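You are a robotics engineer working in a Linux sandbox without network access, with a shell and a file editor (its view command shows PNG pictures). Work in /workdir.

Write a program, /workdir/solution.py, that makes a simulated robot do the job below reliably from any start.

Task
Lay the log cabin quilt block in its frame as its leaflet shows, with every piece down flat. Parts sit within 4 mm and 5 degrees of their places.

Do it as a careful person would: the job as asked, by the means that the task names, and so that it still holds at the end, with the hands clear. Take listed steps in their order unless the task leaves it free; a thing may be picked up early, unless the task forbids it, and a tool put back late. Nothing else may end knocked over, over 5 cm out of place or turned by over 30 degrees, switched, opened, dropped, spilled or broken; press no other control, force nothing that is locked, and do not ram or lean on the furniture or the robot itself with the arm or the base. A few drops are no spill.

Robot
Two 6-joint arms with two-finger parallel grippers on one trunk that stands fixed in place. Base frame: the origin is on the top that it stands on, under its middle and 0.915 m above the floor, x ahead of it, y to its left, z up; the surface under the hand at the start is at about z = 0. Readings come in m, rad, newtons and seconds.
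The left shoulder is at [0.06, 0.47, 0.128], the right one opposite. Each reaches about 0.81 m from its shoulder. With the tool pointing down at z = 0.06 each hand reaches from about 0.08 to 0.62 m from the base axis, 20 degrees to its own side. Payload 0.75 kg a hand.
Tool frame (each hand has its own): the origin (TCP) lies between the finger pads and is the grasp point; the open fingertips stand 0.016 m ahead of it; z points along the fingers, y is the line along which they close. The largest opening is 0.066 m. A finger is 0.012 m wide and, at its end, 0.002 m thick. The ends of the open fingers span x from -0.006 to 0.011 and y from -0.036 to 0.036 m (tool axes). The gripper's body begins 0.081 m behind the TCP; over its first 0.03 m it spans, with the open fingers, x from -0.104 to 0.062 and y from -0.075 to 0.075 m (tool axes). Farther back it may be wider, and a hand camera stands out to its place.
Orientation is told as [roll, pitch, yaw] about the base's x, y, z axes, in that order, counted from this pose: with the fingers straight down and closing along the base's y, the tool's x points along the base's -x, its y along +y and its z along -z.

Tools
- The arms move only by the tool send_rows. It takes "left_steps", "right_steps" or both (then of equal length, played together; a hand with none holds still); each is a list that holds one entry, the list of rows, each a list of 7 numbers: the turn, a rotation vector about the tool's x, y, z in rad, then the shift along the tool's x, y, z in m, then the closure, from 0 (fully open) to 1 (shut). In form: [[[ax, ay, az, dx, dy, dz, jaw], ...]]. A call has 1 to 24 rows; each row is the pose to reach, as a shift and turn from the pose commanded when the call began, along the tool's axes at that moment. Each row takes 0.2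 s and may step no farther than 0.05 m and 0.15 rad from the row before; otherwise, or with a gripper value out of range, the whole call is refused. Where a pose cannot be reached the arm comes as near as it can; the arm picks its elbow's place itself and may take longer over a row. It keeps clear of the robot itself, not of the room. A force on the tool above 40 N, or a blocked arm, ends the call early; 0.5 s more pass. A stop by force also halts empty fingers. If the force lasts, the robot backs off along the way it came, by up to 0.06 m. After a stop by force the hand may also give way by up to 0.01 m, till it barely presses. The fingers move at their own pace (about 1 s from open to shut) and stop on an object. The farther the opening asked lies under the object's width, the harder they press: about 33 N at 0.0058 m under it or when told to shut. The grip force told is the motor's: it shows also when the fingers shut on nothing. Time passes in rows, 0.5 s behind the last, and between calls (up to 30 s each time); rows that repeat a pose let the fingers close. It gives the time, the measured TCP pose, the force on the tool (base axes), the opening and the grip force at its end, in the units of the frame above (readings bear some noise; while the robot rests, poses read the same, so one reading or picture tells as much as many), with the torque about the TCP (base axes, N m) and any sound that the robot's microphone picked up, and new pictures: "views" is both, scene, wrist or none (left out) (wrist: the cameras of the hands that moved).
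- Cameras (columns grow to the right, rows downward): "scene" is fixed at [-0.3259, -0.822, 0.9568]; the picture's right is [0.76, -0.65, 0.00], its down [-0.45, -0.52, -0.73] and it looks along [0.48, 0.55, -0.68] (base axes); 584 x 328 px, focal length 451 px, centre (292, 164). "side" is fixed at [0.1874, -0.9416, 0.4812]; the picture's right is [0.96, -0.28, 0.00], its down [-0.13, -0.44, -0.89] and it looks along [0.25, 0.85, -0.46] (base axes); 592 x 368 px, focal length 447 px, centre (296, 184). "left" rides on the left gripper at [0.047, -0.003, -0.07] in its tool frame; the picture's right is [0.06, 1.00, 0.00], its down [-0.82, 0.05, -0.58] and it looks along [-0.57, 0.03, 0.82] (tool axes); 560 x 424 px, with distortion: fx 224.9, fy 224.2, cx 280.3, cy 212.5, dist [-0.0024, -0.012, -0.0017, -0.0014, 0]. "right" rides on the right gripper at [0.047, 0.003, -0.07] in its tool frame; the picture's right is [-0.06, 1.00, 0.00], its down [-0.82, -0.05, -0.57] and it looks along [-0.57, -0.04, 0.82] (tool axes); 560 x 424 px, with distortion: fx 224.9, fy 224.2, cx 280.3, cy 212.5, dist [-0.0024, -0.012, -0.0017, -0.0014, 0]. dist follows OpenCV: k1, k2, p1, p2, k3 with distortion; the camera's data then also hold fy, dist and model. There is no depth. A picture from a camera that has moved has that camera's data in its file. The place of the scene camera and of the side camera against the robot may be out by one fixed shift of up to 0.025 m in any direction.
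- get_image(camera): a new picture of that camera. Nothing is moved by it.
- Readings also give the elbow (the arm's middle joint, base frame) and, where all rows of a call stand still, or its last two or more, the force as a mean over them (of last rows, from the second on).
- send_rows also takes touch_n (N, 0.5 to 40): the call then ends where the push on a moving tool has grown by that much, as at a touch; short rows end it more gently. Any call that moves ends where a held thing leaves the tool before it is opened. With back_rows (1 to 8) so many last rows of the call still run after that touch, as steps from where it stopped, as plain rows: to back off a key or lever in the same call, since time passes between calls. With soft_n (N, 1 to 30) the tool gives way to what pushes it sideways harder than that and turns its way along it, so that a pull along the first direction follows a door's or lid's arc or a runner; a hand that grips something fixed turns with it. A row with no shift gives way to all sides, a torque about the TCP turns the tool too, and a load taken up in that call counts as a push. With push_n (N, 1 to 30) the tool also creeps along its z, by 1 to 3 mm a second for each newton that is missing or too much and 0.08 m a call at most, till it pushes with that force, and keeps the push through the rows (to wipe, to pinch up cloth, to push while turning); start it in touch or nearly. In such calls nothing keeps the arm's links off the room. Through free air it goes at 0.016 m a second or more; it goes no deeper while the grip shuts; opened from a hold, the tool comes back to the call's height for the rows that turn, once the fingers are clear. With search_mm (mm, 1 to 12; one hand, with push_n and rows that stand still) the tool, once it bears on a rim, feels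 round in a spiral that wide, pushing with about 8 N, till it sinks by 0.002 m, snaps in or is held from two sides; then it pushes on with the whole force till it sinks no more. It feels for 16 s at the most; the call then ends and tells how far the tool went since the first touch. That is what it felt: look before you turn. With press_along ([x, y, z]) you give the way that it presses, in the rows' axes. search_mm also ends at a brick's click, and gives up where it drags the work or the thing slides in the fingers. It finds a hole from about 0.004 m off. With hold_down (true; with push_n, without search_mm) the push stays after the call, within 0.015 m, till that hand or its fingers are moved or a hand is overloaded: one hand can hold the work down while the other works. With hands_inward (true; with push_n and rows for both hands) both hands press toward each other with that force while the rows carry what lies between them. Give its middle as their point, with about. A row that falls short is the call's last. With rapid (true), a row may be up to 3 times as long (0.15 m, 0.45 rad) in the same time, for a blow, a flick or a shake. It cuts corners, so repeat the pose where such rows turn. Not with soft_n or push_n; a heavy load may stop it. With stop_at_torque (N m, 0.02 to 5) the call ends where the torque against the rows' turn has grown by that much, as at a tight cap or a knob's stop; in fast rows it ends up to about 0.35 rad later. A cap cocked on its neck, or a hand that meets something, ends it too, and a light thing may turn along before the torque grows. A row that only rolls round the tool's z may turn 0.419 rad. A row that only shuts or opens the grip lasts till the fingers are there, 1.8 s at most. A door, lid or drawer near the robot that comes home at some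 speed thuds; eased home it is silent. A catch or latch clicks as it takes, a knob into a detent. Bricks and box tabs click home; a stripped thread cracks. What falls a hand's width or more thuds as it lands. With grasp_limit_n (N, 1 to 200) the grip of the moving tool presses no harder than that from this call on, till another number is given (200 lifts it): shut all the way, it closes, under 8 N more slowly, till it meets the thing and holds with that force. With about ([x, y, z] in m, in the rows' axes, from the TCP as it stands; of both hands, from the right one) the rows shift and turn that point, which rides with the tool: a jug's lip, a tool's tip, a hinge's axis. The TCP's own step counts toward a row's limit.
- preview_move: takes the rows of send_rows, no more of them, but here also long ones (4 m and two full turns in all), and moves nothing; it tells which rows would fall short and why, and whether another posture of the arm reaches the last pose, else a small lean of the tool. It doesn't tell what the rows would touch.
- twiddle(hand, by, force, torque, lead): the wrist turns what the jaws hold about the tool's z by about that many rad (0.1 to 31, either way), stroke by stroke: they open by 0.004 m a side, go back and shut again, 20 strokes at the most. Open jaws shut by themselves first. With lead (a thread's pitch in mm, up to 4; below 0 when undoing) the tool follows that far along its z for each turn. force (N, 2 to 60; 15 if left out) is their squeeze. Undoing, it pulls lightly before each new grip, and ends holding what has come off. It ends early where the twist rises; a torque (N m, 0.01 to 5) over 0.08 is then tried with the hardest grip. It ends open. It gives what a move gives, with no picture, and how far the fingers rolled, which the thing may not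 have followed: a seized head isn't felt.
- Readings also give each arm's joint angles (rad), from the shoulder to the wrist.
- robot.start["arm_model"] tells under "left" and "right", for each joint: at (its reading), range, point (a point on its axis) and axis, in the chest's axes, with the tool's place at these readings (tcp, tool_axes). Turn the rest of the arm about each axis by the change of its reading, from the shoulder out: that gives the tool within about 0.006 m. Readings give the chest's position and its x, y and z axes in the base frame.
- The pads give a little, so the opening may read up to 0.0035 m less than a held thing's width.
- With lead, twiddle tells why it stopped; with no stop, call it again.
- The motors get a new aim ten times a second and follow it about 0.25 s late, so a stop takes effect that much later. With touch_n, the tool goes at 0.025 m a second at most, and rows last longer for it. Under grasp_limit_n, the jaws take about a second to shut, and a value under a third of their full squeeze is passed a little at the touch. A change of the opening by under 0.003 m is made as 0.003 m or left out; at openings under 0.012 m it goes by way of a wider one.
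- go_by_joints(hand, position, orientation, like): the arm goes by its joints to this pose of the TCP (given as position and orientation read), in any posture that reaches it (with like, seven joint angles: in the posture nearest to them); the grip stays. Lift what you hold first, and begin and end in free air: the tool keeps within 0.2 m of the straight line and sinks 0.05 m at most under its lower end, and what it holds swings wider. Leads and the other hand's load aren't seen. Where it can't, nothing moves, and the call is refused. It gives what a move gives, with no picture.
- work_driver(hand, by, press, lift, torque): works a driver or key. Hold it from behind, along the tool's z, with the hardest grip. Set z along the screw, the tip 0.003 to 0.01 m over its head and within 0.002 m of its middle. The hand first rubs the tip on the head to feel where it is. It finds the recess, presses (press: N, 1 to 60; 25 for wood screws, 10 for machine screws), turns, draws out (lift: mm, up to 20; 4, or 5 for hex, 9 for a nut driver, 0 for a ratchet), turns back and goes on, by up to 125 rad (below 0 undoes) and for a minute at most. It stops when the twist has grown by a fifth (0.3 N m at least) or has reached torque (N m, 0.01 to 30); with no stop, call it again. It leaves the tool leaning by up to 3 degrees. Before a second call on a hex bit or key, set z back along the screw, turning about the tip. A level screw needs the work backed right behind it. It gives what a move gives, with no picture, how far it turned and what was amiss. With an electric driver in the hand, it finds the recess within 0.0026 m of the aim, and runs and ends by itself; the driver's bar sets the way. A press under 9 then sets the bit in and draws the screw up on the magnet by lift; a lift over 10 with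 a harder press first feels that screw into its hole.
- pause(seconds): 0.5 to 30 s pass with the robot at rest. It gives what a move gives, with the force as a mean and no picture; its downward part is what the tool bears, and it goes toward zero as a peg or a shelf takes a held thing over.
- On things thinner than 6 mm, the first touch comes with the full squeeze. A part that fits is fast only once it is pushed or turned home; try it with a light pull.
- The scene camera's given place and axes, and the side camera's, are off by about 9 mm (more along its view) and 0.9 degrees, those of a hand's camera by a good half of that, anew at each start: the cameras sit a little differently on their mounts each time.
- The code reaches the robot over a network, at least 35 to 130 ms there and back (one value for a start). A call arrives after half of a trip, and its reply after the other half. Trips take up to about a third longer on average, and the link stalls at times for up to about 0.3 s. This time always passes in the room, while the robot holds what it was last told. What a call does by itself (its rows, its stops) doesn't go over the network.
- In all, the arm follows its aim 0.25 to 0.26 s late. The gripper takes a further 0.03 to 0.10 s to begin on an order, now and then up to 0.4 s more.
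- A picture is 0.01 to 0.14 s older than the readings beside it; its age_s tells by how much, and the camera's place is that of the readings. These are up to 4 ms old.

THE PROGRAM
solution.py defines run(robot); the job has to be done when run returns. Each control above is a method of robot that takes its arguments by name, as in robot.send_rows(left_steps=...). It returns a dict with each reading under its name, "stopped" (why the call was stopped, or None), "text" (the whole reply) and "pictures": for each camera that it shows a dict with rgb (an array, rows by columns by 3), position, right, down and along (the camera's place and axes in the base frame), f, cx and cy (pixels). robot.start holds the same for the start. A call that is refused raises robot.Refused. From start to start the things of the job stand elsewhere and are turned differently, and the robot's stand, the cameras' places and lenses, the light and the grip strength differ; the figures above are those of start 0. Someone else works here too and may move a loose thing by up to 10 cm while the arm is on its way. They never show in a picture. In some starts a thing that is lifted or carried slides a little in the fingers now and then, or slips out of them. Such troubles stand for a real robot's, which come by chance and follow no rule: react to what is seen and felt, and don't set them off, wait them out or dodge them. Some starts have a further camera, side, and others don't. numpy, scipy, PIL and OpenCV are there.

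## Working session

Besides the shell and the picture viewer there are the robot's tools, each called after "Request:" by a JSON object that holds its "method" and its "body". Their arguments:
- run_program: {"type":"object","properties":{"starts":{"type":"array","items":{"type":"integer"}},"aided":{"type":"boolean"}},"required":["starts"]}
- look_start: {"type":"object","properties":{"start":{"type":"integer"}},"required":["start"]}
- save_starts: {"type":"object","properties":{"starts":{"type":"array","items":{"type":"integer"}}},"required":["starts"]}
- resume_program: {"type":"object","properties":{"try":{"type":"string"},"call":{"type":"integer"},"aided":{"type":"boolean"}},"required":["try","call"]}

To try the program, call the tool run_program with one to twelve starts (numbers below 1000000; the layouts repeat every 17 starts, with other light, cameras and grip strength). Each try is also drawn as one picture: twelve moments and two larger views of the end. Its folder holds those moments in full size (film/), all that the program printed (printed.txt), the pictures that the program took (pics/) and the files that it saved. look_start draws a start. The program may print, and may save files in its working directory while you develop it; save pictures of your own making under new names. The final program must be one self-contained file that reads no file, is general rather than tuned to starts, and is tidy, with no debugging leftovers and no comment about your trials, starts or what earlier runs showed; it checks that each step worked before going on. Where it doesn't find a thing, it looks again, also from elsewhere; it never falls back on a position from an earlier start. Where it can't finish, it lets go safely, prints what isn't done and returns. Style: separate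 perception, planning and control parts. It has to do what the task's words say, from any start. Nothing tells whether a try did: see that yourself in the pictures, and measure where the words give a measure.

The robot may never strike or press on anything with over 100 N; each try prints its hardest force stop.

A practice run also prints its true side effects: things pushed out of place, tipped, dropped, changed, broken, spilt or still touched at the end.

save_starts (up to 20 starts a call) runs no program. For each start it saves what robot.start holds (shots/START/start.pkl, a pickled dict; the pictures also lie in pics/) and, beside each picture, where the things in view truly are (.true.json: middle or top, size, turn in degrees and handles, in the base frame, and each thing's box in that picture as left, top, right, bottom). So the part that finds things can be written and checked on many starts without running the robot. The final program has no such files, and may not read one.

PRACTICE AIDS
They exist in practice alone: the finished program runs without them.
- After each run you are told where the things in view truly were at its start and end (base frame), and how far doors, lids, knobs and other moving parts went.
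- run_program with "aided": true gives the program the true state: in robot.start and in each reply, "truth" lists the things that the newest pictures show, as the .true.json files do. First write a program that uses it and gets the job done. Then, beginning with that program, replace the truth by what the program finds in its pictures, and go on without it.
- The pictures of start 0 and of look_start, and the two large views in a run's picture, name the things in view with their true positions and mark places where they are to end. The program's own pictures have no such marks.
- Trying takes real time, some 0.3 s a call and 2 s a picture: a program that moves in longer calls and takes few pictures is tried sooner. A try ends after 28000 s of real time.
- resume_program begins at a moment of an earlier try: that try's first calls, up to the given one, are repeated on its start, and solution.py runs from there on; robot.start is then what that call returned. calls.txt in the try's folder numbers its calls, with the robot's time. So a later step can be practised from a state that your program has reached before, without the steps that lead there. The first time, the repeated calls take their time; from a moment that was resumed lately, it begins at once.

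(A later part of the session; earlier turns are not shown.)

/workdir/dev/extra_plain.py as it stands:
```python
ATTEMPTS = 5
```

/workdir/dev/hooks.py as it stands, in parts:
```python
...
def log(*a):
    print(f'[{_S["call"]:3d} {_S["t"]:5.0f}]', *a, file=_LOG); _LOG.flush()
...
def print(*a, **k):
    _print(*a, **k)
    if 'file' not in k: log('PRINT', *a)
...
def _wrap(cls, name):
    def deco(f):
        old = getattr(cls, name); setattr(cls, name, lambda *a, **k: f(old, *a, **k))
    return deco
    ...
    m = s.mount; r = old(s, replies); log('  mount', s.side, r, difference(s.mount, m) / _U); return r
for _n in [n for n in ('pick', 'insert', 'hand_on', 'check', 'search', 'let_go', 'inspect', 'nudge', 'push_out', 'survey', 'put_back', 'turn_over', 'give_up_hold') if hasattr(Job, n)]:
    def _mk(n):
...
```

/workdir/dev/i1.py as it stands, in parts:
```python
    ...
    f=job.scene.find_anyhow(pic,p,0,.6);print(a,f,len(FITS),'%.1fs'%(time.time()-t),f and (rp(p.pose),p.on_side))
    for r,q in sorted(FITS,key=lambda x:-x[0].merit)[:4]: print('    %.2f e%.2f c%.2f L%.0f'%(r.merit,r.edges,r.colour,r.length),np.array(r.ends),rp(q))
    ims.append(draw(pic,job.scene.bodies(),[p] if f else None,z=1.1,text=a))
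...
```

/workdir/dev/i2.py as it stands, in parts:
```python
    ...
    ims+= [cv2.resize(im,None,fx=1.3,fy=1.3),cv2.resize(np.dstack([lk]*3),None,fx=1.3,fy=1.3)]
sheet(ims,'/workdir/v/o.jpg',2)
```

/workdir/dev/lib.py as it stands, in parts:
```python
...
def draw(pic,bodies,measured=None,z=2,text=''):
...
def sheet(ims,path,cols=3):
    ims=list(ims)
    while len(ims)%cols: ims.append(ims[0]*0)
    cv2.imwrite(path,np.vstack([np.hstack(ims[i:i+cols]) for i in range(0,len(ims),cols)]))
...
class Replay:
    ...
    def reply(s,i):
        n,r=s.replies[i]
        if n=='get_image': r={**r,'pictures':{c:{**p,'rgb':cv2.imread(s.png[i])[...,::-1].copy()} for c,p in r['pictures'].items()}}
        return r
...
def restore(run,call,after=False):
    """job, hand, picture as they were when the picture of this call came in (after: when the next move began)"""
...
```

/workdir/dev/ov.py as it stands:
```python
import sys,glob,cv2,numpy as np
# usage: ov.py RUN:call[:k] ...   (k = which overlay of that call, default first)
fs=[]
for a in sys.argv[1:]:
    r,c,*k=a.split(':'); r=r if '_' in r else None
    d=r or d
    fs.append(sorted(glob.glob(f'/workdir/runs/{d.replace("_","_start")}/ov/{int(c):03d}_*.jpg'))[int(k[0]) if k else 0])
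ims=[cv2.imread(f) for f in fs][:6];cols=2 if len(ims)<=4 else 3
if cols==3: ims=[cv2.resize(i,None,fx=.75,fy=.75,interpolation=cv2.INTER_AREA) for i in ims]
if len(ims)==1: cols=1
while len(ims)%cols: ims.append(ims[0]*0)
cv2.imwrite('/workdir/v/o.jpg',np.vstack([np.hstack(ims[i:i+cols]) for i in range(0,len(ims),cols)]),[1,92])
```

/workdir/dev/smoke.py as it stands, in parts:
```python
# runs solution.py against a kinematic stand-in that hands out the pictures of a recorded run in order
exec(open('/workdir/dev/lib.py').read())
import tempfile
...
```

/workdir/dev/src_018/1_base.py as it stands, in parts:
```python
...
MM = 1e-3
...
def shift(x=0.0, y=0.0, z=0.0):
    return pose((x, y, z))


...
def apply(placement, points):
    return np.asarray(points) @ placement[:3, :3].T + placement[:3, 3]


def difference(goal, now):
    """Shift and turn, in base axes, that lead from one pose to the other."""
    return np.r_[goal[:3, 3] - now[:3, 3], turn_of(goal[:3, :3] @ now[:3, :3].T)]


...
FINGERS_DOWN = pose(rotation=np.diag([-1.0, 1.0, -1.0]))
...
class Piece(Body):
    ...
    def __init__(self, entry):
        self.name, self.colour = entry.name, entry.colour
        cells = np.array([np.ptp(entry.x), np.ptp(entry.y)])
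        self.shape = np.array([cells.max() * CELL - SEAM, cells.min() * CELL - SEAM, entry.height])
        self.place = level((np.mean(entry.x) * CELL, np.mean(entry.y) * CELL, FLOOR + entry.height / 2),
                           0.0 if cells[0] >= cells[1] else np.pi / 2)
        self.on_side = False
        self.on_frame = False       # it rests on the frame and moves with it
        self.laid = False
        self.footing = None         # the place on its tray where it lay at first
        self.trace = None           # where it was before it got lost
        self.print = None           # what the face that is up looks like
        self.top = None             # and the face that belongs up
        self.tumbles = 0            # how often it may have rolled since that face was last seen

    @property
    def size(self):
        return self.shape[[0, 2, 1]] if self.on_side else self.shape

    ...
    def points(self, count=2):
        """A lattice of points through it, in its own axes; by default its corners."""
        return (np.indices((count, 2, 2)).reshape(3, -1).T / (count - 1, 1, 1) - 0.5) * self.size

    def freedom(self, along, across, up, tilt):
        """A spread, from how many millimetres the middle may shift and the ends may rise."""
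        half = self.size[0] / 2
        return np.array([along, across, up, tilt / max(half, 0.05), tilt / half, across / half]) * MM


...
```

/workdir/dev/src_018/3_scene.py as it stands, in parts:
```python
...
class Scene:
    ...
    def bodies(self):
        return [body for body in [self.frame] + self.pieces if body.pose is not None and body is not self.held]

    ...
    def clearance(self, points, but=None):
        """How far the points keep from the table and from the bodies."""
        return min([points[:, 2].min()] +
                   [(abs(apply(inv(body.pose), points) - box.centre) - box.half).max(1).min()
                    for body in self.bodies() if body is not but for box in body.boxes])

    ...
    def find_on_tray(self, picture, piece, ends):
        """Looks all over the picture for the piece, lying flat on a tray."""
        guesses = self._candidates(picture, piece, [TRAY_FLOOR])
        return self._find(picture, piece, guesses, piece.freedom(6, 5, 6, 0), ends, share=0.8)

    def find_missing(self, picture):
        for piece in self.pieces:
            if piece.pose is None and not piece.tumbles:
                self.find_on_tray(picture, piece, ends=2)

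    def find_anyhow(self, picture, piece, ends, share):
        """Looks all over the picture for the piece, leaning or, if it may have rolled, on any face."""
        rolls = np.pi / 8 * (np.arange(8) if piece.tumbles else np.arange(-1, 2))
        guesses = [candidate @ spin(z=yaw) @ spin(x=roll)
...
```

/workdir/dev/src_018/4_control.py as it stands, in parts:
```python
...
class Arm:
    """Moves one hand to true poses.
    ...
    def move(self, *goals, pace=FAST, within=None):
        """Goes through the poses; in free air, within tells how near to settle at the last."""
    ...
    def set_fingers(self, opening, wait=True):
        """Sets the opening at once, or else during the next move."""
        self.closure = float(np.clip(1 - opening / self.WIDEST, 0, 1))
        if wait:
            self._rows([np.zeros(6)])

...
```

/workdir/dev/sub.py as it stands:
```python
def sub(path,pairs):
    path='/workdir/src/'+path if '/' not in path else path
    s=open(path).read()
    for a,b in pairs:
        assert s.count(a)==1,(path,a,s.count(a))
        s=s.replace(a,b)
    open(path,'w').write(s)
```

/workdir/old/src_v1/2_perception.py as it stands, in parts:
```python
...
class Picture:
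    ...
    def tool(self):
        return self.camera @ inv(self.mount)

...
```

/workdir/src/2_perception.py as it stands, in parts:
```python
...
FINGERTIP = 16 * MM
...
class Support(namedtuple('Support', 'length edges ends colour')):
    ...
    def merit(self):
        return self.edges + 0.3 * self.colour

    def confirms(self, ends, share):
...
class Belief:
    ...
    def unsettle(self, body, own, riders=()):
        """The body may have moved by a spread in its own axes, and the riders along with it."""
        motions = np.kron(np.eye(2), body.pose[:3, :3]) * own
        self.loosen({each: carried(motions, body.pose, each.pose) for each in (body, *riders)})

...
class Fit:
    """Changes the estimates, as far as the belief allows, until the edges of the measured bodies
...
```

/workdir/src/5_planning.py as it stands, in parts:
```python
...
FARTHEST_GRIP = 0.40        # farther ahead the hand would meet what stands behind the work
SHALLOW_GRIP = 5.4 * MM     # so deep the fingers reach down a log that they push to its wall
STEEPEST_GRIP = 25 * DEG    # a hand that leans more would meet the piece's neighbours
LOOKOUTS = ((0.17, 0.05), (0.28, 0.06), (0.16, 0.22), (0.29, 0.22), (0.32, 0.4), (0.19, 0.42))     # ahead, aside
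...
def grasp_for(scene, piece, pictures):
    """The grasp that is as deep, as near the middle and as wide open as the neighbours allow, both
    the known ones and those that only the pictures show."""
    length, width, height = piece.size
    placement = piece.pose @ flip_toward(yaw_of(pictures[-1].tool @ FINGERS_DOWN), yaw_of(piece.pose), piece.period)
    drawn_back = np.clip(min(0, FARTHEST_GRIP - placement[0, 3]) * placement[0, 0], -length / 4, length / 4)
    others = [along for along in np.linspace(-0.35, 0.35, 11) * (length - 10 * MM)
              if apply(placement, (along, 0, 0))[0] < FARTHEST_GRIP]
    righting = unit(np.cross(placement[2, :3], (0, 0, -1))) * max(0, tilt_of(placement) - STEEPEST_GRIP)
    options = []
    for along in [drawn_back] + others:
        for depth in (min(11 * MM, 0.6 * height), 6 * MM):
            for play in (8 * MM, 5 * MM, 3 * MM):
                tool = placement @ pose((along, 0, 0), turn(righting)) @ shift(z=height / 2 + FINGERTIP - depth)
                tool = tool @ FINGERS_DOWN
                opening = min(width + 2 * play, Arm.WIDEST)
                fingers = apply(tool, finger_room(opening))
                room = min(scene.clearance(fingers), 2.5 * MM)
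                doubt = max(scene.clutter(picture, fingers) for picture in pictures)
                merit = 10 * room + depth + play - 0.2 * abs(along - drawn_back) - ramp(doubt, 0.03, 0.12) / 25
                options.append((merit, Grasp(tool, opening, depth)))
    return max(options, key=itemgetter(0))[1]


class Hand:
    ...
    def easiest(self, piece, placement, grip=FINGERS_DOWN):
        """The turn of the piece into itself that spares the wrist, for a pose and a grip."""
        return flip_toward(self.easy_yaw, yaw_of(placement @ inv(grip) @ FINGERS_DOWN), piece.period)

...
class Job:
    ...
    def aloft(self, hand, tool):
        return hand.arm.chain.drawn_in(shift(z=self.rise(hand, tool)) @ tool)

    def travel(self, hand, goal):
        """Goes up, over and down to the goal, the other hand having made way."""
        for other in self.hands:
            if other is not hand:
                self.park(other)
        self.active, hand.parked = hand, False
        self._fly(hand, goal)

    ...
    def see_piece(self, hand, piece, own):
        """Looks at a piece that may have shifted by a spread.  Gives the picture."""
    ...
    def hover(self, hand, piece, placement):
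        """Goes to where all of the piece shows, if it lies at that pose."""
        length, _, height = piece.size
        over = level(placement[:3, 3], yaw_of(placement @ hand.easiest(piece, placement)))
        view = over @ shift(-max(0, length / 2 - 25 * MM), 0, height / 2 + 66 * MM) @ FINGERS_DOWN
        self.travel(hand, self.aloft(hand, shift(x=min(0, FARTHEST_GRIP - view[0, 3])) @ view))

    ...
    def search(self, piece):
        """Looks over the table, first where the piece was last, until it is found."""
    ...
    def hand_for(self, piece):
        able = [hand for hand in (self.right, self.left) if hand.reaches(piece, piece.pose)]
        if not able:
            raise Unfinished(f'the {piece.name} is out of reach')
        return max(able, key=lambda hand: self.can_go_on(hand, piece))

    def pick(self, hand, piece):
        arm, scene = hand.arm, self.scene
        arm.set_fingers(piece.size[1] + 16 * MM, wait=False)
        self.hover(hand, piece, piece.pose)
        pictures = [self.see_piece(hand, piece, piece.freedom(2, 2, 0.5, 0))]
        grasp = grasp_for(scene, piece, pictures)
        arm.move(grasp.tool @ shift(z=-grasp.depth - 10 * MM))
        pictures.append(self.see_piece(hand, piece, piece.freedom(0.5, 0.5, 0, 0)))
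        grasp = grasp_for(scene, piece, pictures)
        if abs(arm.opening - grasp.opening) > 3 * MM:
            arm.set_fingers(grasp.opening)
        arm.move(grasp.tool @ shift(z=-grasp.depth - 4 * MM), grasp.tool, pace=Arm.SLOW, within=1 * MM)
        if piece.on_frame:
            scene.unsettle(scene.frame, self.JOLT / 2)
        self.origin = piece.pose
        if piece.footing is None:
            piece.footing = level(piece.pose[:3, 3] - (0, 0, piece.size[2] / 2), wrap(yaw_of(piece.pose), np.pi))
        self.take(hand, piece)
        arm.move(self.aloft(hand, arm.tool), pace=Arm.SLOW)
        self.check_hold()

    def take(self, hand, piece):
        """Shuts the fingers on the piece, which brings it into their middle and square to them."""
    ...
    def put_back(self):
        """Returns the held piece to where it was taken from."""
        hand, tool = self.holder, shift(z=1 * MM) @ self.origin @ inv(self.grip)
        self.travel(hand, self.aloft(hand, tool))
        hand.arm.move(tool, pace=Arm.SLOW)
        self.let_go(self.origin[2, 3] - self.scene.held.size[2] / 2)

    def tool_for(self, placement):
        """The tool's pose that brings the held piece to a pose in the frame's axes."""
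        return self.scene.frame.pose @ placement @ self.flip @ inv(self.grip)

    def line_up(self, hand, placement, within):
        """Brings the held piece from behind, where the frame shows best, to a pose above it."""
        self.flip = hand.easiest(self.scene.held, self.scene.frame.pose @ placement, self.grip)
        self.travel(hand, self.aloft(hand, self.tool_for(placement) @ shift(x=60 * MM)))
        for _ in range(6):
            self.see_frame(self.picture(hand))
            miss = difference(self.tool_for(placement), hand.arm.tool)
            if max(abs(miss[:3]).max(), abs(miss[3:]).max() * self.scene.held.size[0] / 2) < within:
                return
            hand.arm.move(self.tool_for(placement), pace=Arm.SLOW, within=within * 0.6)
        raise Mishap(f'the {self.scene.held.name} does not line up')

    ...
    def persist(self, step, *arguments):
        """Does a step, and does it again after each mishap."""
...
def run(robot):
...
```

```bash
cd /workdir && ls runs/023_*/snaps.pkl; pgrep -af snap; W=170 dev/lg.sh 023_25 0 60 "" | head -70; cat dev/lg.sh
```

```text
runs/023_start22/snaps.pkl
runs/023_start25/snaps.pkl
runs/023_start33/snaps.pkl
runs/023_start34/snaps.pkl
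runs/023_start37/snaps.pkl
runs/023_start38/snaps.pkl
[2 2] SURVEY right
[3 6] move l [200. 220. 300.] 0 miss [-0. -0. 2. 0.2 0.2 0.1] calls 1 op 66.1
[4 10] move r [190. -50. 250.] 0 miss [0.5 -0.1 1.1 0.1 0.1 -0.1] calls 1 op 24.6
[7 11] mount right True [9.3 2.9 -2.3 -0.1 -0.1 0.2]
[8 14] move r [190. -50. 250.] 0 miss [-0.8 -0. 0.7 0.1 -0.3 0.1] calls 1 op 65.8
[9 14] follow frame True L1333 e0.99 c1.00 ends[0.99, 1.0] rel [-13.3 7.7 -0.6 -1.6 -2.8 -2.6] chi 3.0 at [233.1 -81.1 0.] -8.4
[9 14] find_frame True ['L1333 e0.99 c1.00 ends[0.99, 1.0]'] (([233.1, -81.1]), np.float64(-8.4))
[10 19] move r [240. -370. 300.] 0 miss [-0.5 0.4 -1. -0.2 0. 0.1] calls 1 op 65.8
[11 19] find_on_tray e2 short purple True (([396.8, -468., 17.6]), ([0., 0., 14.3]), 0)
[11 19] find_on_tray e2 long yellow True (([362.2, -353.7, 15.9]), ([0., 0., 14.1]), 0)
[11 19] find_on_tray e2 short yellow True (([261.2, -440.7, 16.8]), ([0., 0., 14.2]), 0)
[11 19] find_on_tray e2 long green True (([389.6, -408.5, 21.1]), ([0., 0., 14.]), 0)
[11 19] find_on_tray e2 short green True (([236.5, -385.6, 15.3]), ([0., 0., 15.3]), 0)
[11 19] find_on_tray e2 long cream True (([371.7, -288.9, 18.9]), ([0., 0., 13.7]), 0)
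[11 19] find_on_tray e2 red hearth square True (([252.9, -505.6, 22.9]), ([0., 0., -75.8]), 0)
[11 19] SURVEY left
[12 31] move l [190. 50. 250.] 0 miss [-0.9 -0. -0.7 -0.2 -0.1 0.1] calls 1 op 24.6
[15 33] mount left True [1.1 -3.3 2.6 0. -0. -0.5]
[16 36] move l [190. 50. 250.] 0 miss [0.6 0.2 0.4 0.1 0. 0.2] calls 1 op 66.1
[17 36] follow frame True L1199 e1.00 c0.92 ends[1.0, 1.0] rel [5.4 3. -1. -0.1 1. -1.8] chi 0.8 at [241.1 -79.9 0.] -3.3
[17 36] find_frame True ['L1199 e1.00 c0.92 ends[1.0, 1.0]'] (([241.1, -79.9]), np.float64(-3.3))
[18 40] move l [200. 220. 300.] 0 miss [-0.2 -0.2 1.6 0.1 0.1 -0.1] calls 1 op 66.1
[19 40] find_on_tray e2 long blue True (([278.1, 309.9, 10.7]), ([0., 0., 2.2]), 0)
[19 40] find_on_tray e2 short blue True (([272.6, 129.1, 10.9]), ([0., 0., 2.3]), 0)
[19 40] find_on_tray e2 long pink True (([293., 190.1, 11.2]), ([0., 0., 2.]), 0)
[19 40] find_on_tray e2 short pink True (([320.9, 251.1, 11.2]), ([0., 0., 2.1]), 0)
[19 40] find_on_tray e2 short cream True (([188.4, 245.9, 21.9]), ([0., 0., 2.1]), 0)
[19 40] DROPS [('long blue', np.str_('lift')), ('long pink log', np.str_('seat')), ('long yellow log', np.str_('mid')), ('short yellow log', np.str_('seat'))]
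[19 40] PICK left long blue
[20 47] move l [203.4 307. 88.] 2 miss [1.1 -1.1 2.1 -0. 0. -0.3] calls 1 op 40.9
[21 47] follow long blue True L506 e0.98 c1.00 ends[0.88, 1.0] rel [-1.7 0.3 -0.8 0. 0. 0.4] chi 0.5 at [279.9 308.9 11.4] 1.5
[22 50] move l [279.9 308.9 44.9] 1 miss [0.5 2.1 1.7 -0.1 -0.3 -0.2] calls 1 op 40.9
[23 50] print long blue top [0.98] [-1. -0.5 -0.3 0.3 -0. -0.1]
[27 57] move l [278.9 308.4 25.6] 1 miss [1. -0.4 -0.2 -0.1 -0.2 -0.1] calls 4 op 40.9
[29 62] move l [279.6 308.1 84.] 1 miss [-0. 0.5 -0.4 -0.1 0.1 -0.2] calls 1 op 23.2
[29 62] INSERT left long blue
[29 62] FORCED DROP lift long blue
[31 64] PRINT Mishap: forced drop.
[32 64] GIVE_UP_HOLD
[33 65] SEARCH long blue
[34 68] move l [244.1 310.8 180.] 0 miss [-0.6 0.5 -0.5 0.3 0.2 0.] calls 1 op 65.2
[35 68] find_on_tray e2 short pink True (([321.8, 251.2, 12.]), ([0., 0., 1.6]), 0)
[35 68] find_anyhow e0 long blue True (([280.3, 310.7, 11.4]), ([7.8, 0.3, 1.3]), 1)
[36 77] move l [205.6 309. 88.] 1 miss [1.2 -0.7 -0.5 -0.2 0. -0.2] calls 1 op 65.2
[37 77] find_on_tray e1 long blue True (([279.5, 309.2, 11.5]), ([0., 0., 1.1]), 1)
[37 77] print long blue top [0.99] [-0. 0. -0.1 -0. -0.1 -0.]
[37 77] PICK left long blue
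[38 79] move l [204.8 307.8 88.] 1 miss [-0.2 0.3 -0.2 -0.1 0. 0.1] calls 1 op 40.3
[39 79] print long blue top [0.99] [-0. -0.2 -0.1 0. 0. 0.1]
[40 82] move l [279.5 309.1 44.9] 1 miss [0.6 0. -1.6 0. 0.1 0.1] calls 1 op 40.3
[41 82] print long blue top [0.98] [-0.7 -0.6 -0.3 0.3 0.1 -0.1]
[42 84] move l [278.9 308.4 25.6] 1 miss [0.7 0.2 0.4 0. 0. 0.1] calls 1 op 40.3
[44 88] move l [279.7 308.5 84.7] 1 miss [-0.5 -0.6 -1.4 0.2 0.3 0.1] calls 1 op 23.2
[44 88] INSERT left long blue
[45 92] move l [184.2 7.9 88.4] -4 miss [-0.4 0.7 -0.4 0.2 0. 0.2] calls 1 op 23.2
[46 92] held [0.97] [-1.1 0. 8.5 0.1 -0. -0.1] 
[46 92] follow frame True L727 e0.98 c0.95 ends[1.0, 0.97] rel [2. -0.3 -0.5 0. 0.1 0.2] chi 1.5 at [238.2 -80.8 0.] -4.6
[47 95] move l [243.1 3.3 54.5] -4 miss [0.6 -1. 1.3 -0.1 -0.2 0.2] calls 1 op 23.2
[48 95] held [0.98] [-1.2 0. 8.6 -0. 0.1 -0.1] 
[48 95] follow frame True L221 e0.93 c0.85 ends[0.31] rel [-0.3 -0.2 -0.5 -0.1 0.1 -0.] chi 1.2 at [238.4 -80.9 0.] -4.3
[49 100] move l [248.2 2.8 41.2] -4 miss [-2. -0.4 -2.1 0.2 0.2 -0.1] calls 1 op 23.2
[50 100] held [0.97] [-1.1 0.1 8.7 0. 0.1 -0.2] 
[50 100] follow frame True L217 e0.99 c0.81 ends[0.38] rel [0.2 0.2 0.1 -0. -0. 0.] chi 0.4 at [238.2 -81. 0.] -4.4
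[50 100] MISFIT along 0.4 outward [-4.5 -4.] up [0.5 1.4]
[51 102] move l [247.9 2.7 41.2] -4 miss [-1.6 1.1 -3.9 0.1 0.2 -0.2] calls 1 op 23.2
[51 102] PUSH_OUT left long blue
[51 102] LET_GO
[53 105] move l [245.9 3.3 41.6] -4 miss [0.5 1. -0.1 -0.1 0. -0.] calls 1 op 28.3
[55 106] held [0.98] [-1.3 0. 4.7 -0.1 0. -0.1] 
[55 106] follow frame True L230 e0.92 c0.79 ends[0.35] rel [-0.1 -0.4 -0. -0. 0. -0.] chi 0.6 at [238.3 -80.6 0.] -4.4
#!/bin/sh
# lg.sh RUN_start from to [pattern]
awk -v a=$2 -v b=$3 '{n=substr($0,2,3)+0; if(n>=a&&n<=b) print}' /workdir/runs/$(echo $1 | sed 's/_/_start/')/log.txt | grep -E "${4:-.}" | sed 's/array//g; s/  */ /g; s/find_piece //; s/ log//; s/\[ /[/g; s/ \]/]/g; s/ ,/,/g' | sed "s/{'ends': \([0-9]\)[^}]*}/e\1/; s/, '', ''//" | cut -c1-${W:-150}
```

```bash
cd /workdir && export OMP_NUM_THREADS=1 && cat > dev/k1.py <<'EOF'
exec(open('/workdir/dev/lib.py').read())
FITS=[]
_o=Fit.support
def sup(s,*b):
    r=_o(s,*b);FITS.append((r,b[0].pose));return r
Fit.support=sup
ims=[]
for a in sys.argv[1:]:
    run,c,*names=a.split(':');run=run.replace('_','_start')
    job,h,pic=restore(run,int(c));sc=job.scene
    for n in names:
        p=sc.pieces[int(n)];FITS.clear();f=sc.find_on_tray(pic,p,2);print(a,p.name,f)
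        for r,q in FITS: print('    e%.2f c%.2f L%.0f'%(r.edges,r.colour,r.length),np.array(r.ends),q[:3,3]/MM)
    ims.append(draw(pic,sc.bodies(),z=1.6,text=a))
sheet(ims,'/workdir/v/o.jpg',2)
EOF
python3 dev/k1.py 023_25:11:4:5 023_33:40:4:5:0:1; W=170 dev/lg.sh 023_33 28 48 ""
```

```text
023_25:11:4:5 long purple log False
    e0.94 c0.99 L282 [0.25 1.  ] [ 382.171 -472.676   15.401]
    e0.76 c0.76 L378 [0.999 0.   ] [ 234.141 -323.032   11.312]
023_25:11:4:5 short purple log True
    e0.87 c1.00 L308 [0.999 1.   ] [ 245.148 -320.66    14.461]
    e0.93 c0.99 L249 [0.25 1.  ] [ 370.432 -476.176   14.258]
    e0.89 c1.00 L236 [1.    0.375] [ 396.774 -468.007   17.594]
023_33:40:4:5:0:1 long purple log False
023_33:40:4:5:0:1 short purple log False
023_33:40:4:5:0:1 long blue log True
    e0.99 c0.99 L474 [1.    0.875] [208.95   -9.478  23.38 ]
023_33:40:4:5:0:1 short blue log False
[29 59] move l [233.5 326.1 84.2] 15 miss [0. -0.1 -0.5 0.3 0.1 0.3] calls 1 op 23.3
[29 59] INSERT left long blue
[30 63] move l [175.3 16. 88.] -8 miss [0.4 0.9 1.8 -0.1 -0.1 0.1] calls 1 op 23.3
[31 63] held [0.94] [-0.2 0.1 9. 0. 0.1 -0.1] 
[31 63] follow frame True L663 e0.92 c0.92 ends[0.86, 1.0] rel [1.4 -1.1 -1.4 -0. 0.1 -0.1] chi 2.4 at [223.4 -76.5 0.] -8.9
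[32 66] move l [233.8 7.1 54.] -9 miss [-0.6 -0.3 -0.1 -0.1 -0.2 -0.2] calls 1 op 23.3
[33 66] held [0.94] [-0.2 0.1 9.1 0.1 0.1 -0.1] 
[33 66] follow frame True L222 e0.92 c0.81 ends[0.32] rel [-0.3 0.4 -0.6 -0.1 -0. 0.] chi 1.0 at [223.5 -77.3 0.] -9.1
[33 66] FORCED DROP seat long blue
[34 68] move l [209.3 -6.1 88.4] 3 miss [-0.2 0.7 -2.6 0.3 0.1 0.2] calls 1 op 23.3
[36 71] PRINT Mishap: forced drop.
[37 72] GIVE_UP_HOLD
[38 73] SEARCH long blue
[39 75] move l [179.5 -3.8 180.] 0 miss [-0.7 1.1 -1.8 0.2 -0.1 0.] calls 1 op 65.3
[40 75] find_on_tray e2 short blue True (([196.8, -8., 24.8]), ([0., 0., -7.6]), 'frame', '', 0)
[40 75] find_anyhow e0 long blue False False
[41 81] move l [200. 220. 300.] 0 miss [0.1 -1.7 -2.4 0.1 0.1 0.] calls 1 op 65.3
[42 81] find_anyhow e0 long blue False False
[43 90] move l [170. 50. 220.] 0 miss [-0.2 0.4 1.2 0.2 0. -0.1] calls 1 op 65.3
[44 90] find_anyhow e0 long blue False False
[45 98] move l [280. 60. 220.] 0 miss [0.5 -2. -0.3 0.1 -0.1 0.2] calls 1 op 65.3
[46 98] find_anyhow e0 long blue True (([258., 147.3, 8.4]), ([0.2, 0.9, 14.3]), 1)
[47 107] move l [185.6 128.8 88.] 14 miss [-1.4 0.1 -1.7 0.1 0.1 -0.3] calls 1 op 65.3
[48 107] find_on_tray e1 long blue False False
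[48 107] find_anyhow e1 long blue False False
```

View /workdir/v/o.jpg

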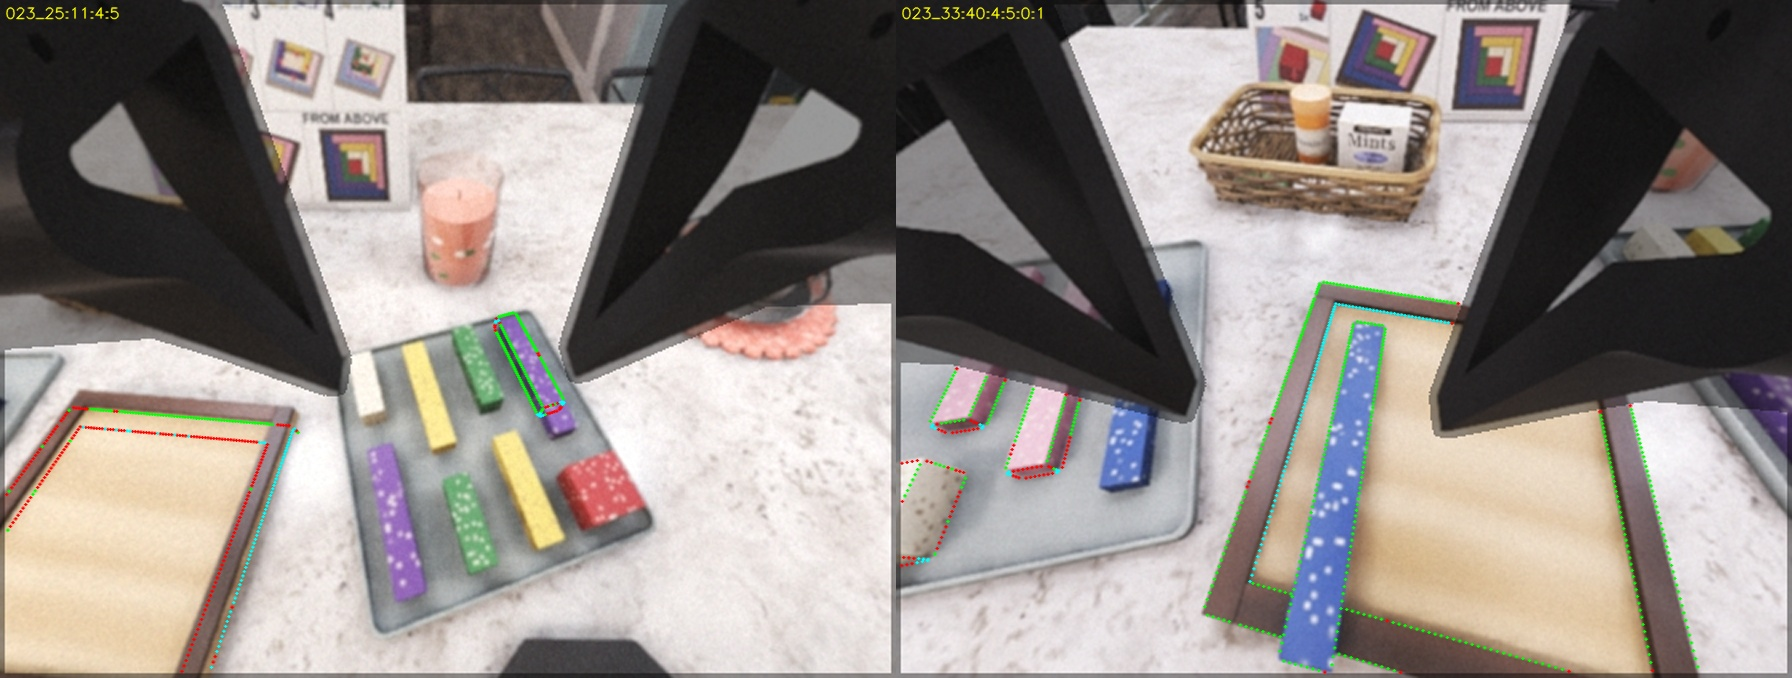

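```bash
cd /workdir && export OMP_NUM_THREADS=1 && cp -r src dev/src_019 && python3 - <<'EOF'
exec(open('/workdir/dev/sub.py').read())
sub('2_perception.py',[("        return self.edges + 0.3 * self.colour\n","        return self.edges + 0.3 * self.colour + 0.1 * sum(self.ends)\n")])
sub('3_scene.py',[('''    def find_missing(self, picture):
        for piece in self.pieces:
            if piece.pose is None and not piece.tumbles:
                self.find_on_tray(picture, piece, ends=2)
''','''    def find_missing(self, picture):
        """Looks for all that are missing; for a short log only once it cannot be a part of the long one."""
        missing = set()
        for piece in self.pieces:
            if piece.pose is None and (piece.tumbles or piece.colour in missing
                                       or not self.find_on_tray(picture, piece, ends=2)):
                missing.add(piece.colour)
''')])
sub('5_planning.py',[('''        self.travel(hand, self.aloft(hand, self.tool_for(placement) @ shift(x=60 * MM)))
''','''        tool = self.tool_for(placement)
        back = np.clip((tool[0, 3] - NEAREST_VIEW) / max(-tool[0, 0], 0.01), 0, 60 * MM) if tool[0, 0] < -0.5 else 60 * MM
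        self.travel(hand, self.aloft(hand, tool @ shift(x=back)))
''')])
EOF
grep -n "would meet" -r runs/023_start22/log.txt | head -3 | cut -c1-600; for r in runs/017_*; do grep -A1 INSERT $r/log.txt | grep move | awk '{print}' | sed 's/.*move//; s/miss.*//' ; done | tr -d '[]' | sort -k2 -n | awk '$2<185' | head -60 | paste - - - -
```

```text
 r  135.5 -144.5   84.4 87 	 r  138.1 -136.6   84.1 91 	 r  146.7 -148.1   84.  83 	 r  148.7 -132.8   90.6 -7 
 l 150.7  23.3  84.  -1 	 r  155.  -162.4   84.  79 	 r 156.1 -24.7  97.4 1 	 r 158.6  -1.1  90.1 1 
 r  159.9 -146.5   89.9 87 	 r  160.3 -216.8   84.9 97 	 r 160.3 -60.4 105.8 1 	 r 161.7 -95.   98.2 1 
 r  162.4 -136.    89.1 91 	 l 163.3  14.7  84.3 -6 	 r 163.4 -71.5 105.7 -3 	 r 165.4 -12.5  90.8 -3 
 r 165.7 -36.7  99.  -3 	 l 165.9 -59.2  84.4 8 	 r  166.1 -156.2   84.7 94 	 r 168.4 -80.7  90.8 7 
 r 168.9 -44.4  98.5 3 	 r  171.4 -151.8   90.3 83 	 r  171.6 -132.2   97.7 -3 	 r  172.4 -132.    97.5 -3 
 r  172.8 -131.9   99.1 -3 	 r  173.  -131.9   95.7 -3 	 r  175.1 -104.    98.8 7 	 r  175.3 -132.2   90.3 -3 
 r  175.5 -157.    84.9 -3 	 r  176.7 -139.5  105.8 7 	 r  176.9 -107.7   98.1 -3 	 r 177.3 -20.1  89.6 3 
 r  177.7 -165.9   90.2 79 	 r  178.2 -120.    89.4 1 	 r  178.5 -144.3   83.3 1 	 r 179.2 -71.   97.5 10 
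 r 179.7 -76.2 106.9 -7 	 r  182.1 -114.2   99.  3 	 r  182.2 -152.2   84.8 91 	 l 182.5   8.1  84.7 5 
 r 183.9 -79.4 105.6 3 	 r  184.3 -147.3   99.1 87 	 r 184.4 -41.2  98.1 -7 	 l 184.7 -22.8  84.2 11 
```

```bash
cd /workdir && W=170 dev/lg.sh 023_34 160 215 "" | cut -c1-150 | head -60; python3 dev/ov.py 023_34:185 :187:-1
```

```text
[160 296] move l [195.7 54. 88.] 1 miss [0.9 -0.9 -0.1 0.1 -0. 0.2] calls 1 op 65.5
[161 296] find_on_tray e1 short pink True (([245.8, 54.4, 6.8]), ([0., 0., 1.1]), 1)
[161 296] print short pink top [0.03, 0.12] None
[161 296] print short pink top [-0.05, 0.1] None
[161 296] find_anyhow e1 short pink True (([245.8, 54.3, 6.9]), ([-0.7, 0.1, 1.1]), 1)
[161 296] print short pink top [0.03, 0.12] None
[161 296] print short pink top [-0.06, 0.14] None
[161 296] PICK left short pink
[162 303] move l [196.1 53.4 88.] 1 miss [0.1 -0.4 0.1 -0. -0. -0.1] calls 1 op 40.4
[163 303] print short pink other [0.98] [0.1 -0.2 0.1 -0.1 -0. -0.]
[163 303] print short pink top [0.04, 0.12] None
[163 303] print short pink top [-0.06, 0.1] None
[164 307] move l [245.9 54.7 40.4] 1 miss [-0.6 -0.6 0.2 -0. 0.1 0.2] calls 1 op 40.4
[165 307] print short pink other [0.91] [-0.2 0.2 0.1 -0.2 0.1 -0.]
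[165 307] print short pink top [0.07, 0.15] None
[165 307] print short pink top [-0.04, 0.11] None
[166 311] move l [245.7 54.7 21.2] 1 miss [-0.3 -0.2 0.8 0. 0.1 0.1] calls 1 op 40.4
[167 317] PRINT Mishap: the short pink is not in the fingers.
[167 317] GIVE_UP_HOLD
[168 318] SEARCH short pink
[169 321] move l [216.4 54.5 180.] 0 miss [-1.1 0.4 -1.9 0.2 0. -0.] calls 1 op 65.8
[170 321] find_anyhow e0 short pink True (([245.5, 53.2, 6.8]), ([5.6, 0.7, 1.2]), 2)
[171 326] move l [195.8 52.2 88.] 1 miss [0.2 -0.3 0.7 -0.1 0.1 0.1] calls 1 op 65.8
[172 326] find_on_tray e1 short pink True (([246., 52., 6.3]), ([0., 0., 1.3]), 2)
[172 326] print short pink top [0.03, 0.11] None
[172 326] print short pink top [-0.04, 0.13] None
[172 326] find_anyhow e1 short pink True (([246.1, 51.8, 5.4]), ([-1.3, -0.7, 1.3]), 2)
[172 326] print short pink top [0.03, 0.12] None
[172 326] print short pink top [-0.01, 0.14] None
[172 326] PICK left short pink
[173 334] move l [196.3 50.7 88.] 1 miss [-0.4 0.8 0.2 0.1 -0. 0.] calls 1 op 40.8
[174 334] print short pink other [0.98] [0.1 0.2 0. 0. -0.1 0.]
[174 334] print short pink top [0.03, 0.12] None
[174 334] print short pink top [-0.02, 0.15] None
[175 338] move l [245.7 52.7 38.9] 1 miss [-0.5 0.2 0.3 0.2 -0. 0.] calls 1 op 40.8
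[176 338] print short pink other [0.91] [-0.8 -0.1 0.9 -0.2 0.4 -0.1]
[176 338] print short pink top [0.05, 0.14] None
[176 338] print short pink top [-0.03, 0.16] None
[177 342] move l [245.3 52.4 20.7] 1 miss [-0.1 -0.3 0.9 -0.1 0. 0.2] calls 1 op 40.8
[178 348] PRINT Mishap: the short pink is not in the fingers.
[178 348] GIVE_UP_HOLD
[179 349] SEARCH short pink
[180 352] move l [215.5 52.3 180.] 0 miss [-1. 0.6 -2. 0. 0. 0.1] calls 1 op 65.8
[181 352] find_anyhow e0 short pink True (([244.7, 52.2, 12.6]), ([17.2, 4.2, 1.4]), 3)
[182 358] move l [195. 51. 88.] 1 miss [-0.6 0.9 -0.2 0. 0.1 0.1] calls 1 op 65.8
[183 358] find_on_tray e1 short pink True (([246.1, 50.3, 6.2]), ([0., 0., 1.5]), 3)
[183 358] print short pink top [0.03, 0.13] None
[183 358] print short pink top [-0.03, 0.11] None
[183 358] find_anyhow e1 short pink True (([246.4, 50.1, 5.3]), ([-1., -1., 1.5]), 3)
[183 358] print short pink top [0.03, 0.13] None
[183 358] print short pink top [-0.0, 0.16] None
[183 358] PICK left short pink
[184 367] move l [196.7 48.8 88.] 1 miss [0.2 0.4 -0.2 0.1 -0. 0.1] calls 1 op 40.8
[185 367] print short pink other [0.97] [0.1 -0.2 0.1 -0.2 -0.2 -0.1]
[185 367] print short pink top [0.03, 0.12] None
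[185 367] print short pink top [-0.03, 0.15] None
[186 372] move l [246. 50.5 38.8] 1 miss [1.2 -0.2 0.9 -0.2 -0.2 -0.1] calls 1 op 40.8
[187 372] print short pink other [0.9] [-1.2 0.1 1.1 -0.2 0.3 -0.]
[187 372] print short pink top [0.04, 0.11] None
[187 372] print short pink top [-0.01, 0.15] None
```

View /workdir/v/o.jpg

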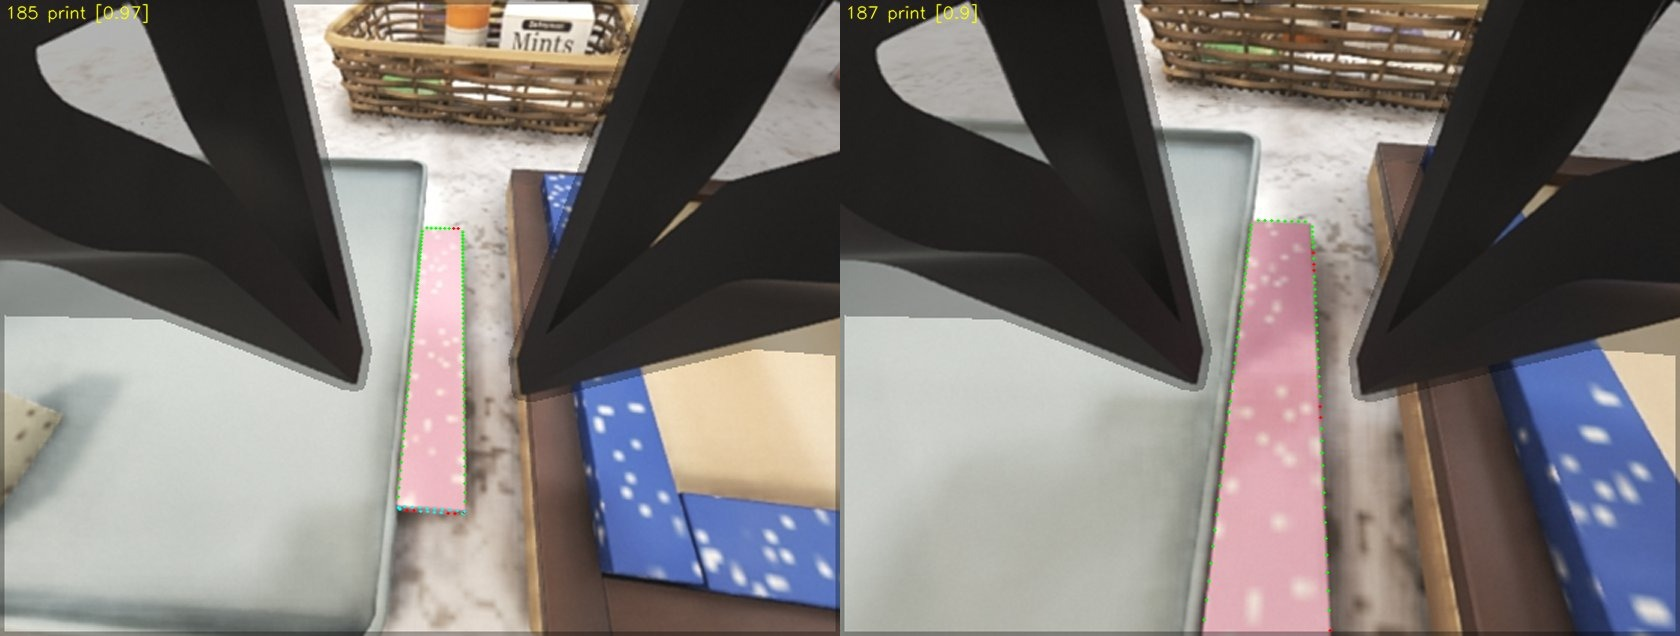

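```bash
cd /workdir && export OMP_NUM_THREADS=1 && python3 - <<'EOF'
exec(open('/workdir/dev/sub.py').read())
sub('1_base.py',[('''        self.tumbles = 0            # how often it may have rolled since that face was last seen
''','''        self.tumbles = 0            # how often it may have rolled since that face was last seen
        self.snags = 0              # how often in a row the fingers did not get it where it lies
''')])
sub('5_planning.py',[('''        back = np.clip((tool[0, 3] - NEAREST_VIEW) / max(-tool[0, 0], 0.01), 0, 60 * MM) if tool[0, 0] < -0.5 else 60 * MM
        self.travel(hand, self.aloft(hand, tool @ shift(x=back)))
''','''        behind = tool @ shift(x=60 * MM)
        behind[0, 3] = max(behind[0, 3], min(tool[0, 3], NEAREST_VIEW))
        self.travel(hand, self.aloft(hand, behind))
'''),
('''SHALLOW_GRIP = 5.4''','''NEAREST_VIEW = 0.155        # nearer, the hand's camera would meet the robot
SHALLOW_GRIP = 5.4'''),
('''            for play in (8 * MM, 5 * MM, 3 * MM):
''','''            for play in (3.5 * MM,) if piece.snags else (8 * MM, 5 * MM, 3 * MM):
'''),
('''    def pick(self, hand, piece):
        arm, scene = hand.arm, self.scene
        arm.set_fingers(piece.size[1] + 16 * MM, wait=False)
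''','''    def drag_free(self, hand, piece):
        """Presses the shut fingers on the piece and drags it sideways, off what it lies against: first
        to a side that is not known to be blocked, and the next time to the other."""
        arm, scene, (_, width, height) = hand.arm, self.scene, piece.size
        arm.set_fingers(0, wait=False)
        self.hover(hand, piece, piece.pose)
        placement = piece.pose @ hand.easiest(piece, piece.pose)
        left_blocked = scene.clearance(apply(placement @ shift(y=DRAG, z=4 * MM), piece.points(25)), but=piece) < 0
        side = 1 if piece.snags % 2 != left_blocked else -1
        start = placement @ shift(y=-side * width / 5, z=height / 2 + FINGERTIP)
        arm.move(start @ shift(z=10 * MM) @ FINGERS_DOWN, within=1.5 * MM)
        arm.move(*(start @ shift(y=side * way, z=-5 * MM) @ FINGERS_DOWN for way in (0, DRAG)), pace=Arm.GENTLE)
        arm.move(shift(z=10 * MM) @ arm.tool, pace=Arm.GENTLE)
        piece.pose = placement @ shift(y=side * DRAG * 0.6) @ inv(placement) @ piece.pose
        scene.unsettle(piece, piece.freedom(2, 5, 0, 0))

    def pick(self, hand, piece):
        arm, scene = hand.arm, self.scene
        if piece.snags and norm(difference(piece.pose, self.origin)[:2]) < 2 * DRAG:
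            self.drag_free(hand, piece)
        arm.set_fingers(piece.size[1] + 16 * MM, wait=False)
'''),
('''        self.take(hand, piece)
        arm.move(self.aloft(hand, arm.tool), pace=Arm.SLOW)
''','''        piece.snags += 1
        self.take(hand, piece)
        piece.snags = 0
        arm.move(self.aloft(hand, arm.tool), pace=Arm.SLOW)
'''),
('''STEEPEST_GRIP = 25''','''DRAG = 12 * MM              # this makes room for a finger beside a piece
STEEPEST_GRIP = 25'''),
])
EOF
sed -n 160,170p runs/023_start34/calls.txt | cut -c1-200; cat dev/extra_drop2.py; sed -i "s/'turn_over', 'give_up_hold')/'turn_over', 'give_up_hold', 'drag_free')/" dev/hooks.py; ls runs | grep -v _start | head; ls runs/023_start34
```

```text
160 295.7 s send_rows
161 295.8 s get_image
162 303.1 s send_rows
163 303.3 s get_image
164 307.1 s send_rows
165 307.2 s get_image
166 311.4 s send_rows
167 317.0 s send_rows
168 318.0 s send_rows
169 321.1 s send_rows
170 321.2 s get_image
ATTEMPTS = 6
_D = {}
def _drop(job, hand, kind, tool=None):
    log('FORCED DROP', kind, job.scene.held.name)
    arm = hand.arm
    if tool is not None: arm.move(tool)
    closure = arm.closure
    arm.set_fingers(job.scene.held.size[1] + 10 * MM); arm.closure = closure; arm._rows([np.zeros(6)])
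    arm.command = None
    raise Mishap('forced drop')
def _plan(job):
    if not _D:
        rng = _D['rng'] = np.random.default_rng(int(abs(job.left.arm.robot.start['left_position'][0]) * 1e6))
        for p in job.scene.pieces:
            _D[p] = rng.choice(['lift', 'mid', 'seat', 'roll'], p=[.2, .3, .25, .25]) if rng.random() < .3 else None
        log('DROPS', [(p.name, _D[p]) for p in job.scene.pieces if _D[p]])
    return _D
@_wrap(Job, 'line_up')
def _(old, s, hand, placement, within):
    piece = s.scene.held; kind = _plan(s)[piece]; rng = _D['rng']; _D[piece] = None
    tool = hand.arm.tool
    if kind == 'lift': _drop(s, hand, kind)
    if kind in ('mid', 'roll'):
        s.flip = hand.easiest(piece, s.scene.frame.pose @ placement, s.grip)
        goal = displaced(tool, difference(s.aloft(hand, s.tool_for(placement)), tool) * rng.uniform(.15, .9))
        if kind == 'roll': goal = s.aloft(hand, goal @ spin(x=rng.choice([-1, 1]) * 40 * DEG))
        for other in s.hands:
            if other is not hand: s.park(other)
        _drop(s, hand, kind, goal)
    old(s, hand, placement, within)
    if kind == 'seat': _drop(s, hand, kind, s.aloft(hand, hand.arm.tool) @ shift(*rng.normal(0, .012, 2)) @ spin(z=rng.normal(0, .15)))
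@_wrap(Job, 'can_go_on')
def _(old, s, hand, piece):
    _plan(s); _S.setdefault('turn', _D['rng'].integers(13))
    if piece is s.scene.pieces[_S['turn']] and s.holder and not _S.get('turned'):
        _S['turned'] = 1; piece.tumbles = 1; log('FORCED TURN', piece.name)
    return old(s, hand, piece)
calls.txt
film
film.png
log.txt
ov
pics
printed.txt
replies.pkl
snaps.pkl
solution.py
```

```bash
cd /workdir && ls dev/*.py | xargs -n1 basename | paste -sd' '; grep -l -i resume dev/*.py | head; python3 - <<'EOF'
import pickle
s,r=pickle.load(open('/workdir/runs/023_start34/replies.pkl','rb'))
print(s.keys()); print(r[163][1].keys()); print(r[164][1].keys()); print(r[163][1]['text'][:900])
print({k:{a:(b if a!='rgb' else b.shape) for a,b in v.items()} for k,v in s['pictures'].items()}['left'])
EOF
```

```text
a1.py a2.py a3.py a4.py a5.py a6.py a7.py a8.py a9.py b1.py b10.py b11.py b2.py b3.py b4.py b5.py b6.py b7.py b8.py b9.py basic.py c1.py c2.py d1.py d2.py d3.py d4.py d5.py d6.py e1.py e10.py e11.py e12.py e13.py e14.py e2.py e3.py e4.py e5.py e6.py e7.py e8.py e9.py extra.py extra_drop.py extra_drop2.py extra_plain.py f1.py f2.py f3.py f4.py f5.py g1.py g2.py g3.py g4.py h1.py h2.py h3.py h4.py hooks.py i1.py i2.py i3.py k1.py kin.py leaf.py lib.py ov.py smoke.py snap.py sub.py sum.py t1.py t2.py t2b.py t3.py vis0.py
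dict_keys(['stopped', 'text', 't', 'left_position', 'left_orientation', 'left_force', 'left_wrist_torque', 'left_opening', 'left_finger_force', 'left_joint angles', 'left_elbow', 'right_position', 'right_orientation', 'right_force', 'right_wrist_torque', 'right_opening', 'right_finger_force', 'right_joint angles', 'right_elbow', 'chest position', 'chest axes', 'pictures', 'arm_model'])
dict_keys(['stopped', 'text', 't', 'left_position', 'left_orientation', 'left_force', 'left_wrist_torque', 'left_opening', 'left_finger_force', 'left_joint angles', 'left_elbow', 'right_position', 'right_orientation', 'right_force', 'right_wrist_torque', 'right_opening', 'right_finger_force', 'right_joint angles', 'right_elbow', "left joints allow a turn about the tool's z of", 'chest position', 'chest axes', 'pictures'])
dict_keys(['stopped', 'text', 'taken', 'pictures'])
t: 307.1
left_position: [0.2474, 0.0533, 0.0425]
left_orientation: [-0.017, -0.012, 0.033]
left_force: [0.5, -3.4, -0.6]
left_wrist_torque: [0.18, 0.02, -0.01]
left_opening: 0.0404
left_finger_force: 0.0
left_joint angles: [1.15, 0.445, 0.0, 1.578, -0.003, 1.1, 1.183]
left_elbow: [0.135, 0.303, 0.373]
right_position: [0.242, -0.3661, 0.3011]
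right_orientation: [0.017, 0.028, 0.026]
right_force: [0.3, -0.1, 0.6]
right_wrist_torque: [-0.03, -0.04, 0.02]
right_opening: 0.0364
right_finger_force: 0.1
right_joint angles: [0.492, -0.45, 0.0, 1.763, 0.03, 1.847, 0.473]
right_elbow: [-0.0079, -0.5062, 0.4239]
left joints allow a turn about the tool's z of: [4.189, -1.745]
chest position: [0.0, 0.0, 0.128]
chest axes: [[1.0, 0.0, 0.0], [0.0, 1.0, 0.0], [0.0, 0.0, 1.0]]
{'position': array([ 2.426e-01, -1.000e-04,  2.858e-01]), 'right': array([-0.0578,  0.9982,  0.015 ]), 'down': array([0.8222, 0.0391, 0.5679]), 'along': array([ 0.5663,  0.0451, -0.823 ]), 'f': 224.9, 'cx': 280.3, 'cy': 212.5, 'fy': 224.2, 'dist': array([-0.0024, -0.012 , -0.0017, -0.0014,  0.    ]), 'model': 'radial', 'age_s': 0.092, 'rgb': (424, 560, 3)}
```

```bash
cd /workdir && export OMP_NUM_THREADS=1 && python3 - <<'EOF'
exec(open('/workdir/dev/sub.py').read())
sub('5_planning.py',[('''        piece.pose = placement @ shift(y=side * DRAG * 0.6) @ inv(placement) @ piece.pose
''','''        piece.pose = shift(*placement[:3, 1] * side * DRAG / 2) @ piece.pose
''')])
import pickle,numpy as np
s,r=pickle.load(open('/workdir/runs/023_start34/replies.pkl','rb'))
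def plain(x):
    if isinstance(x,dict): return {k:plain(v) for k,v in x.items()}
    return np.asarray(x).tolist()
open('/workdir/dev/extra_drag.py','w').write('_MODEL = '+repr(plain(s['arm_model']))+'''
ATTEMPTS = 5
class _Proxy:
    def __init__(s, r):
        s._r = r
        s.start = {**r.start, 'arm_model': {k: {a: np.array(b) for a, b in v.items()} for k, v in _MODEL.items()}, 'pictures': {c: r.get_image(camera=c)['pictures'][c] for c in ('left', 'right')}}
    def __getattr__(s, n): return getattr(s._r, n)
_run2 = run
def run(robot): _run2(_Proxy(robot))
@_wrap(Arm, 'move')
def _(old, s, *a, **k):
    old(s, *a, **k)
    if _sys._getframe(2).f_code.co_name == 'drag_free': log('    force', s.reply[s.side + '_force'])
def _work(s):
    for hand in (s.right, s.left): s.persist(s.survey, hand)
    def get(piece):
        if piece.pose is None: s.search(piece)
        s.pick(s.left, piece)
    s.persist(get, s.scene.pieces[3]); s.put_back()
    def drag(piece, n):
        if piece.pose is None: s.search(piece)
        hand = s.hand_for(piece)
        s.hover(hand, piece, piece.pose); s.see_piece(hand, piece, piece.freedom(2, 2, .5, 0)); before = piece.pose
        piece.snags = n; s.drag_free(hand, piece)
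        hand.arm.set_fingers(40 * MM, wait=False)
        s.hover(hand, piece, piece.pose); s.see_piece(hand, piece, piece.freedom(2, 2, .5, 0))
        log('DRAGGED', piece.name, n, difference(piece.pose, before) / _U)
    for i in (4, 8, 12):
        for n in (1, 2): s.persist(drag, s.scene.pieces[i], n)
Job.work = _work
''')
EOF
cp dev/extra_drag.py dev/extra.py; dev/build.sh
```

```text
2038 solution.py
```

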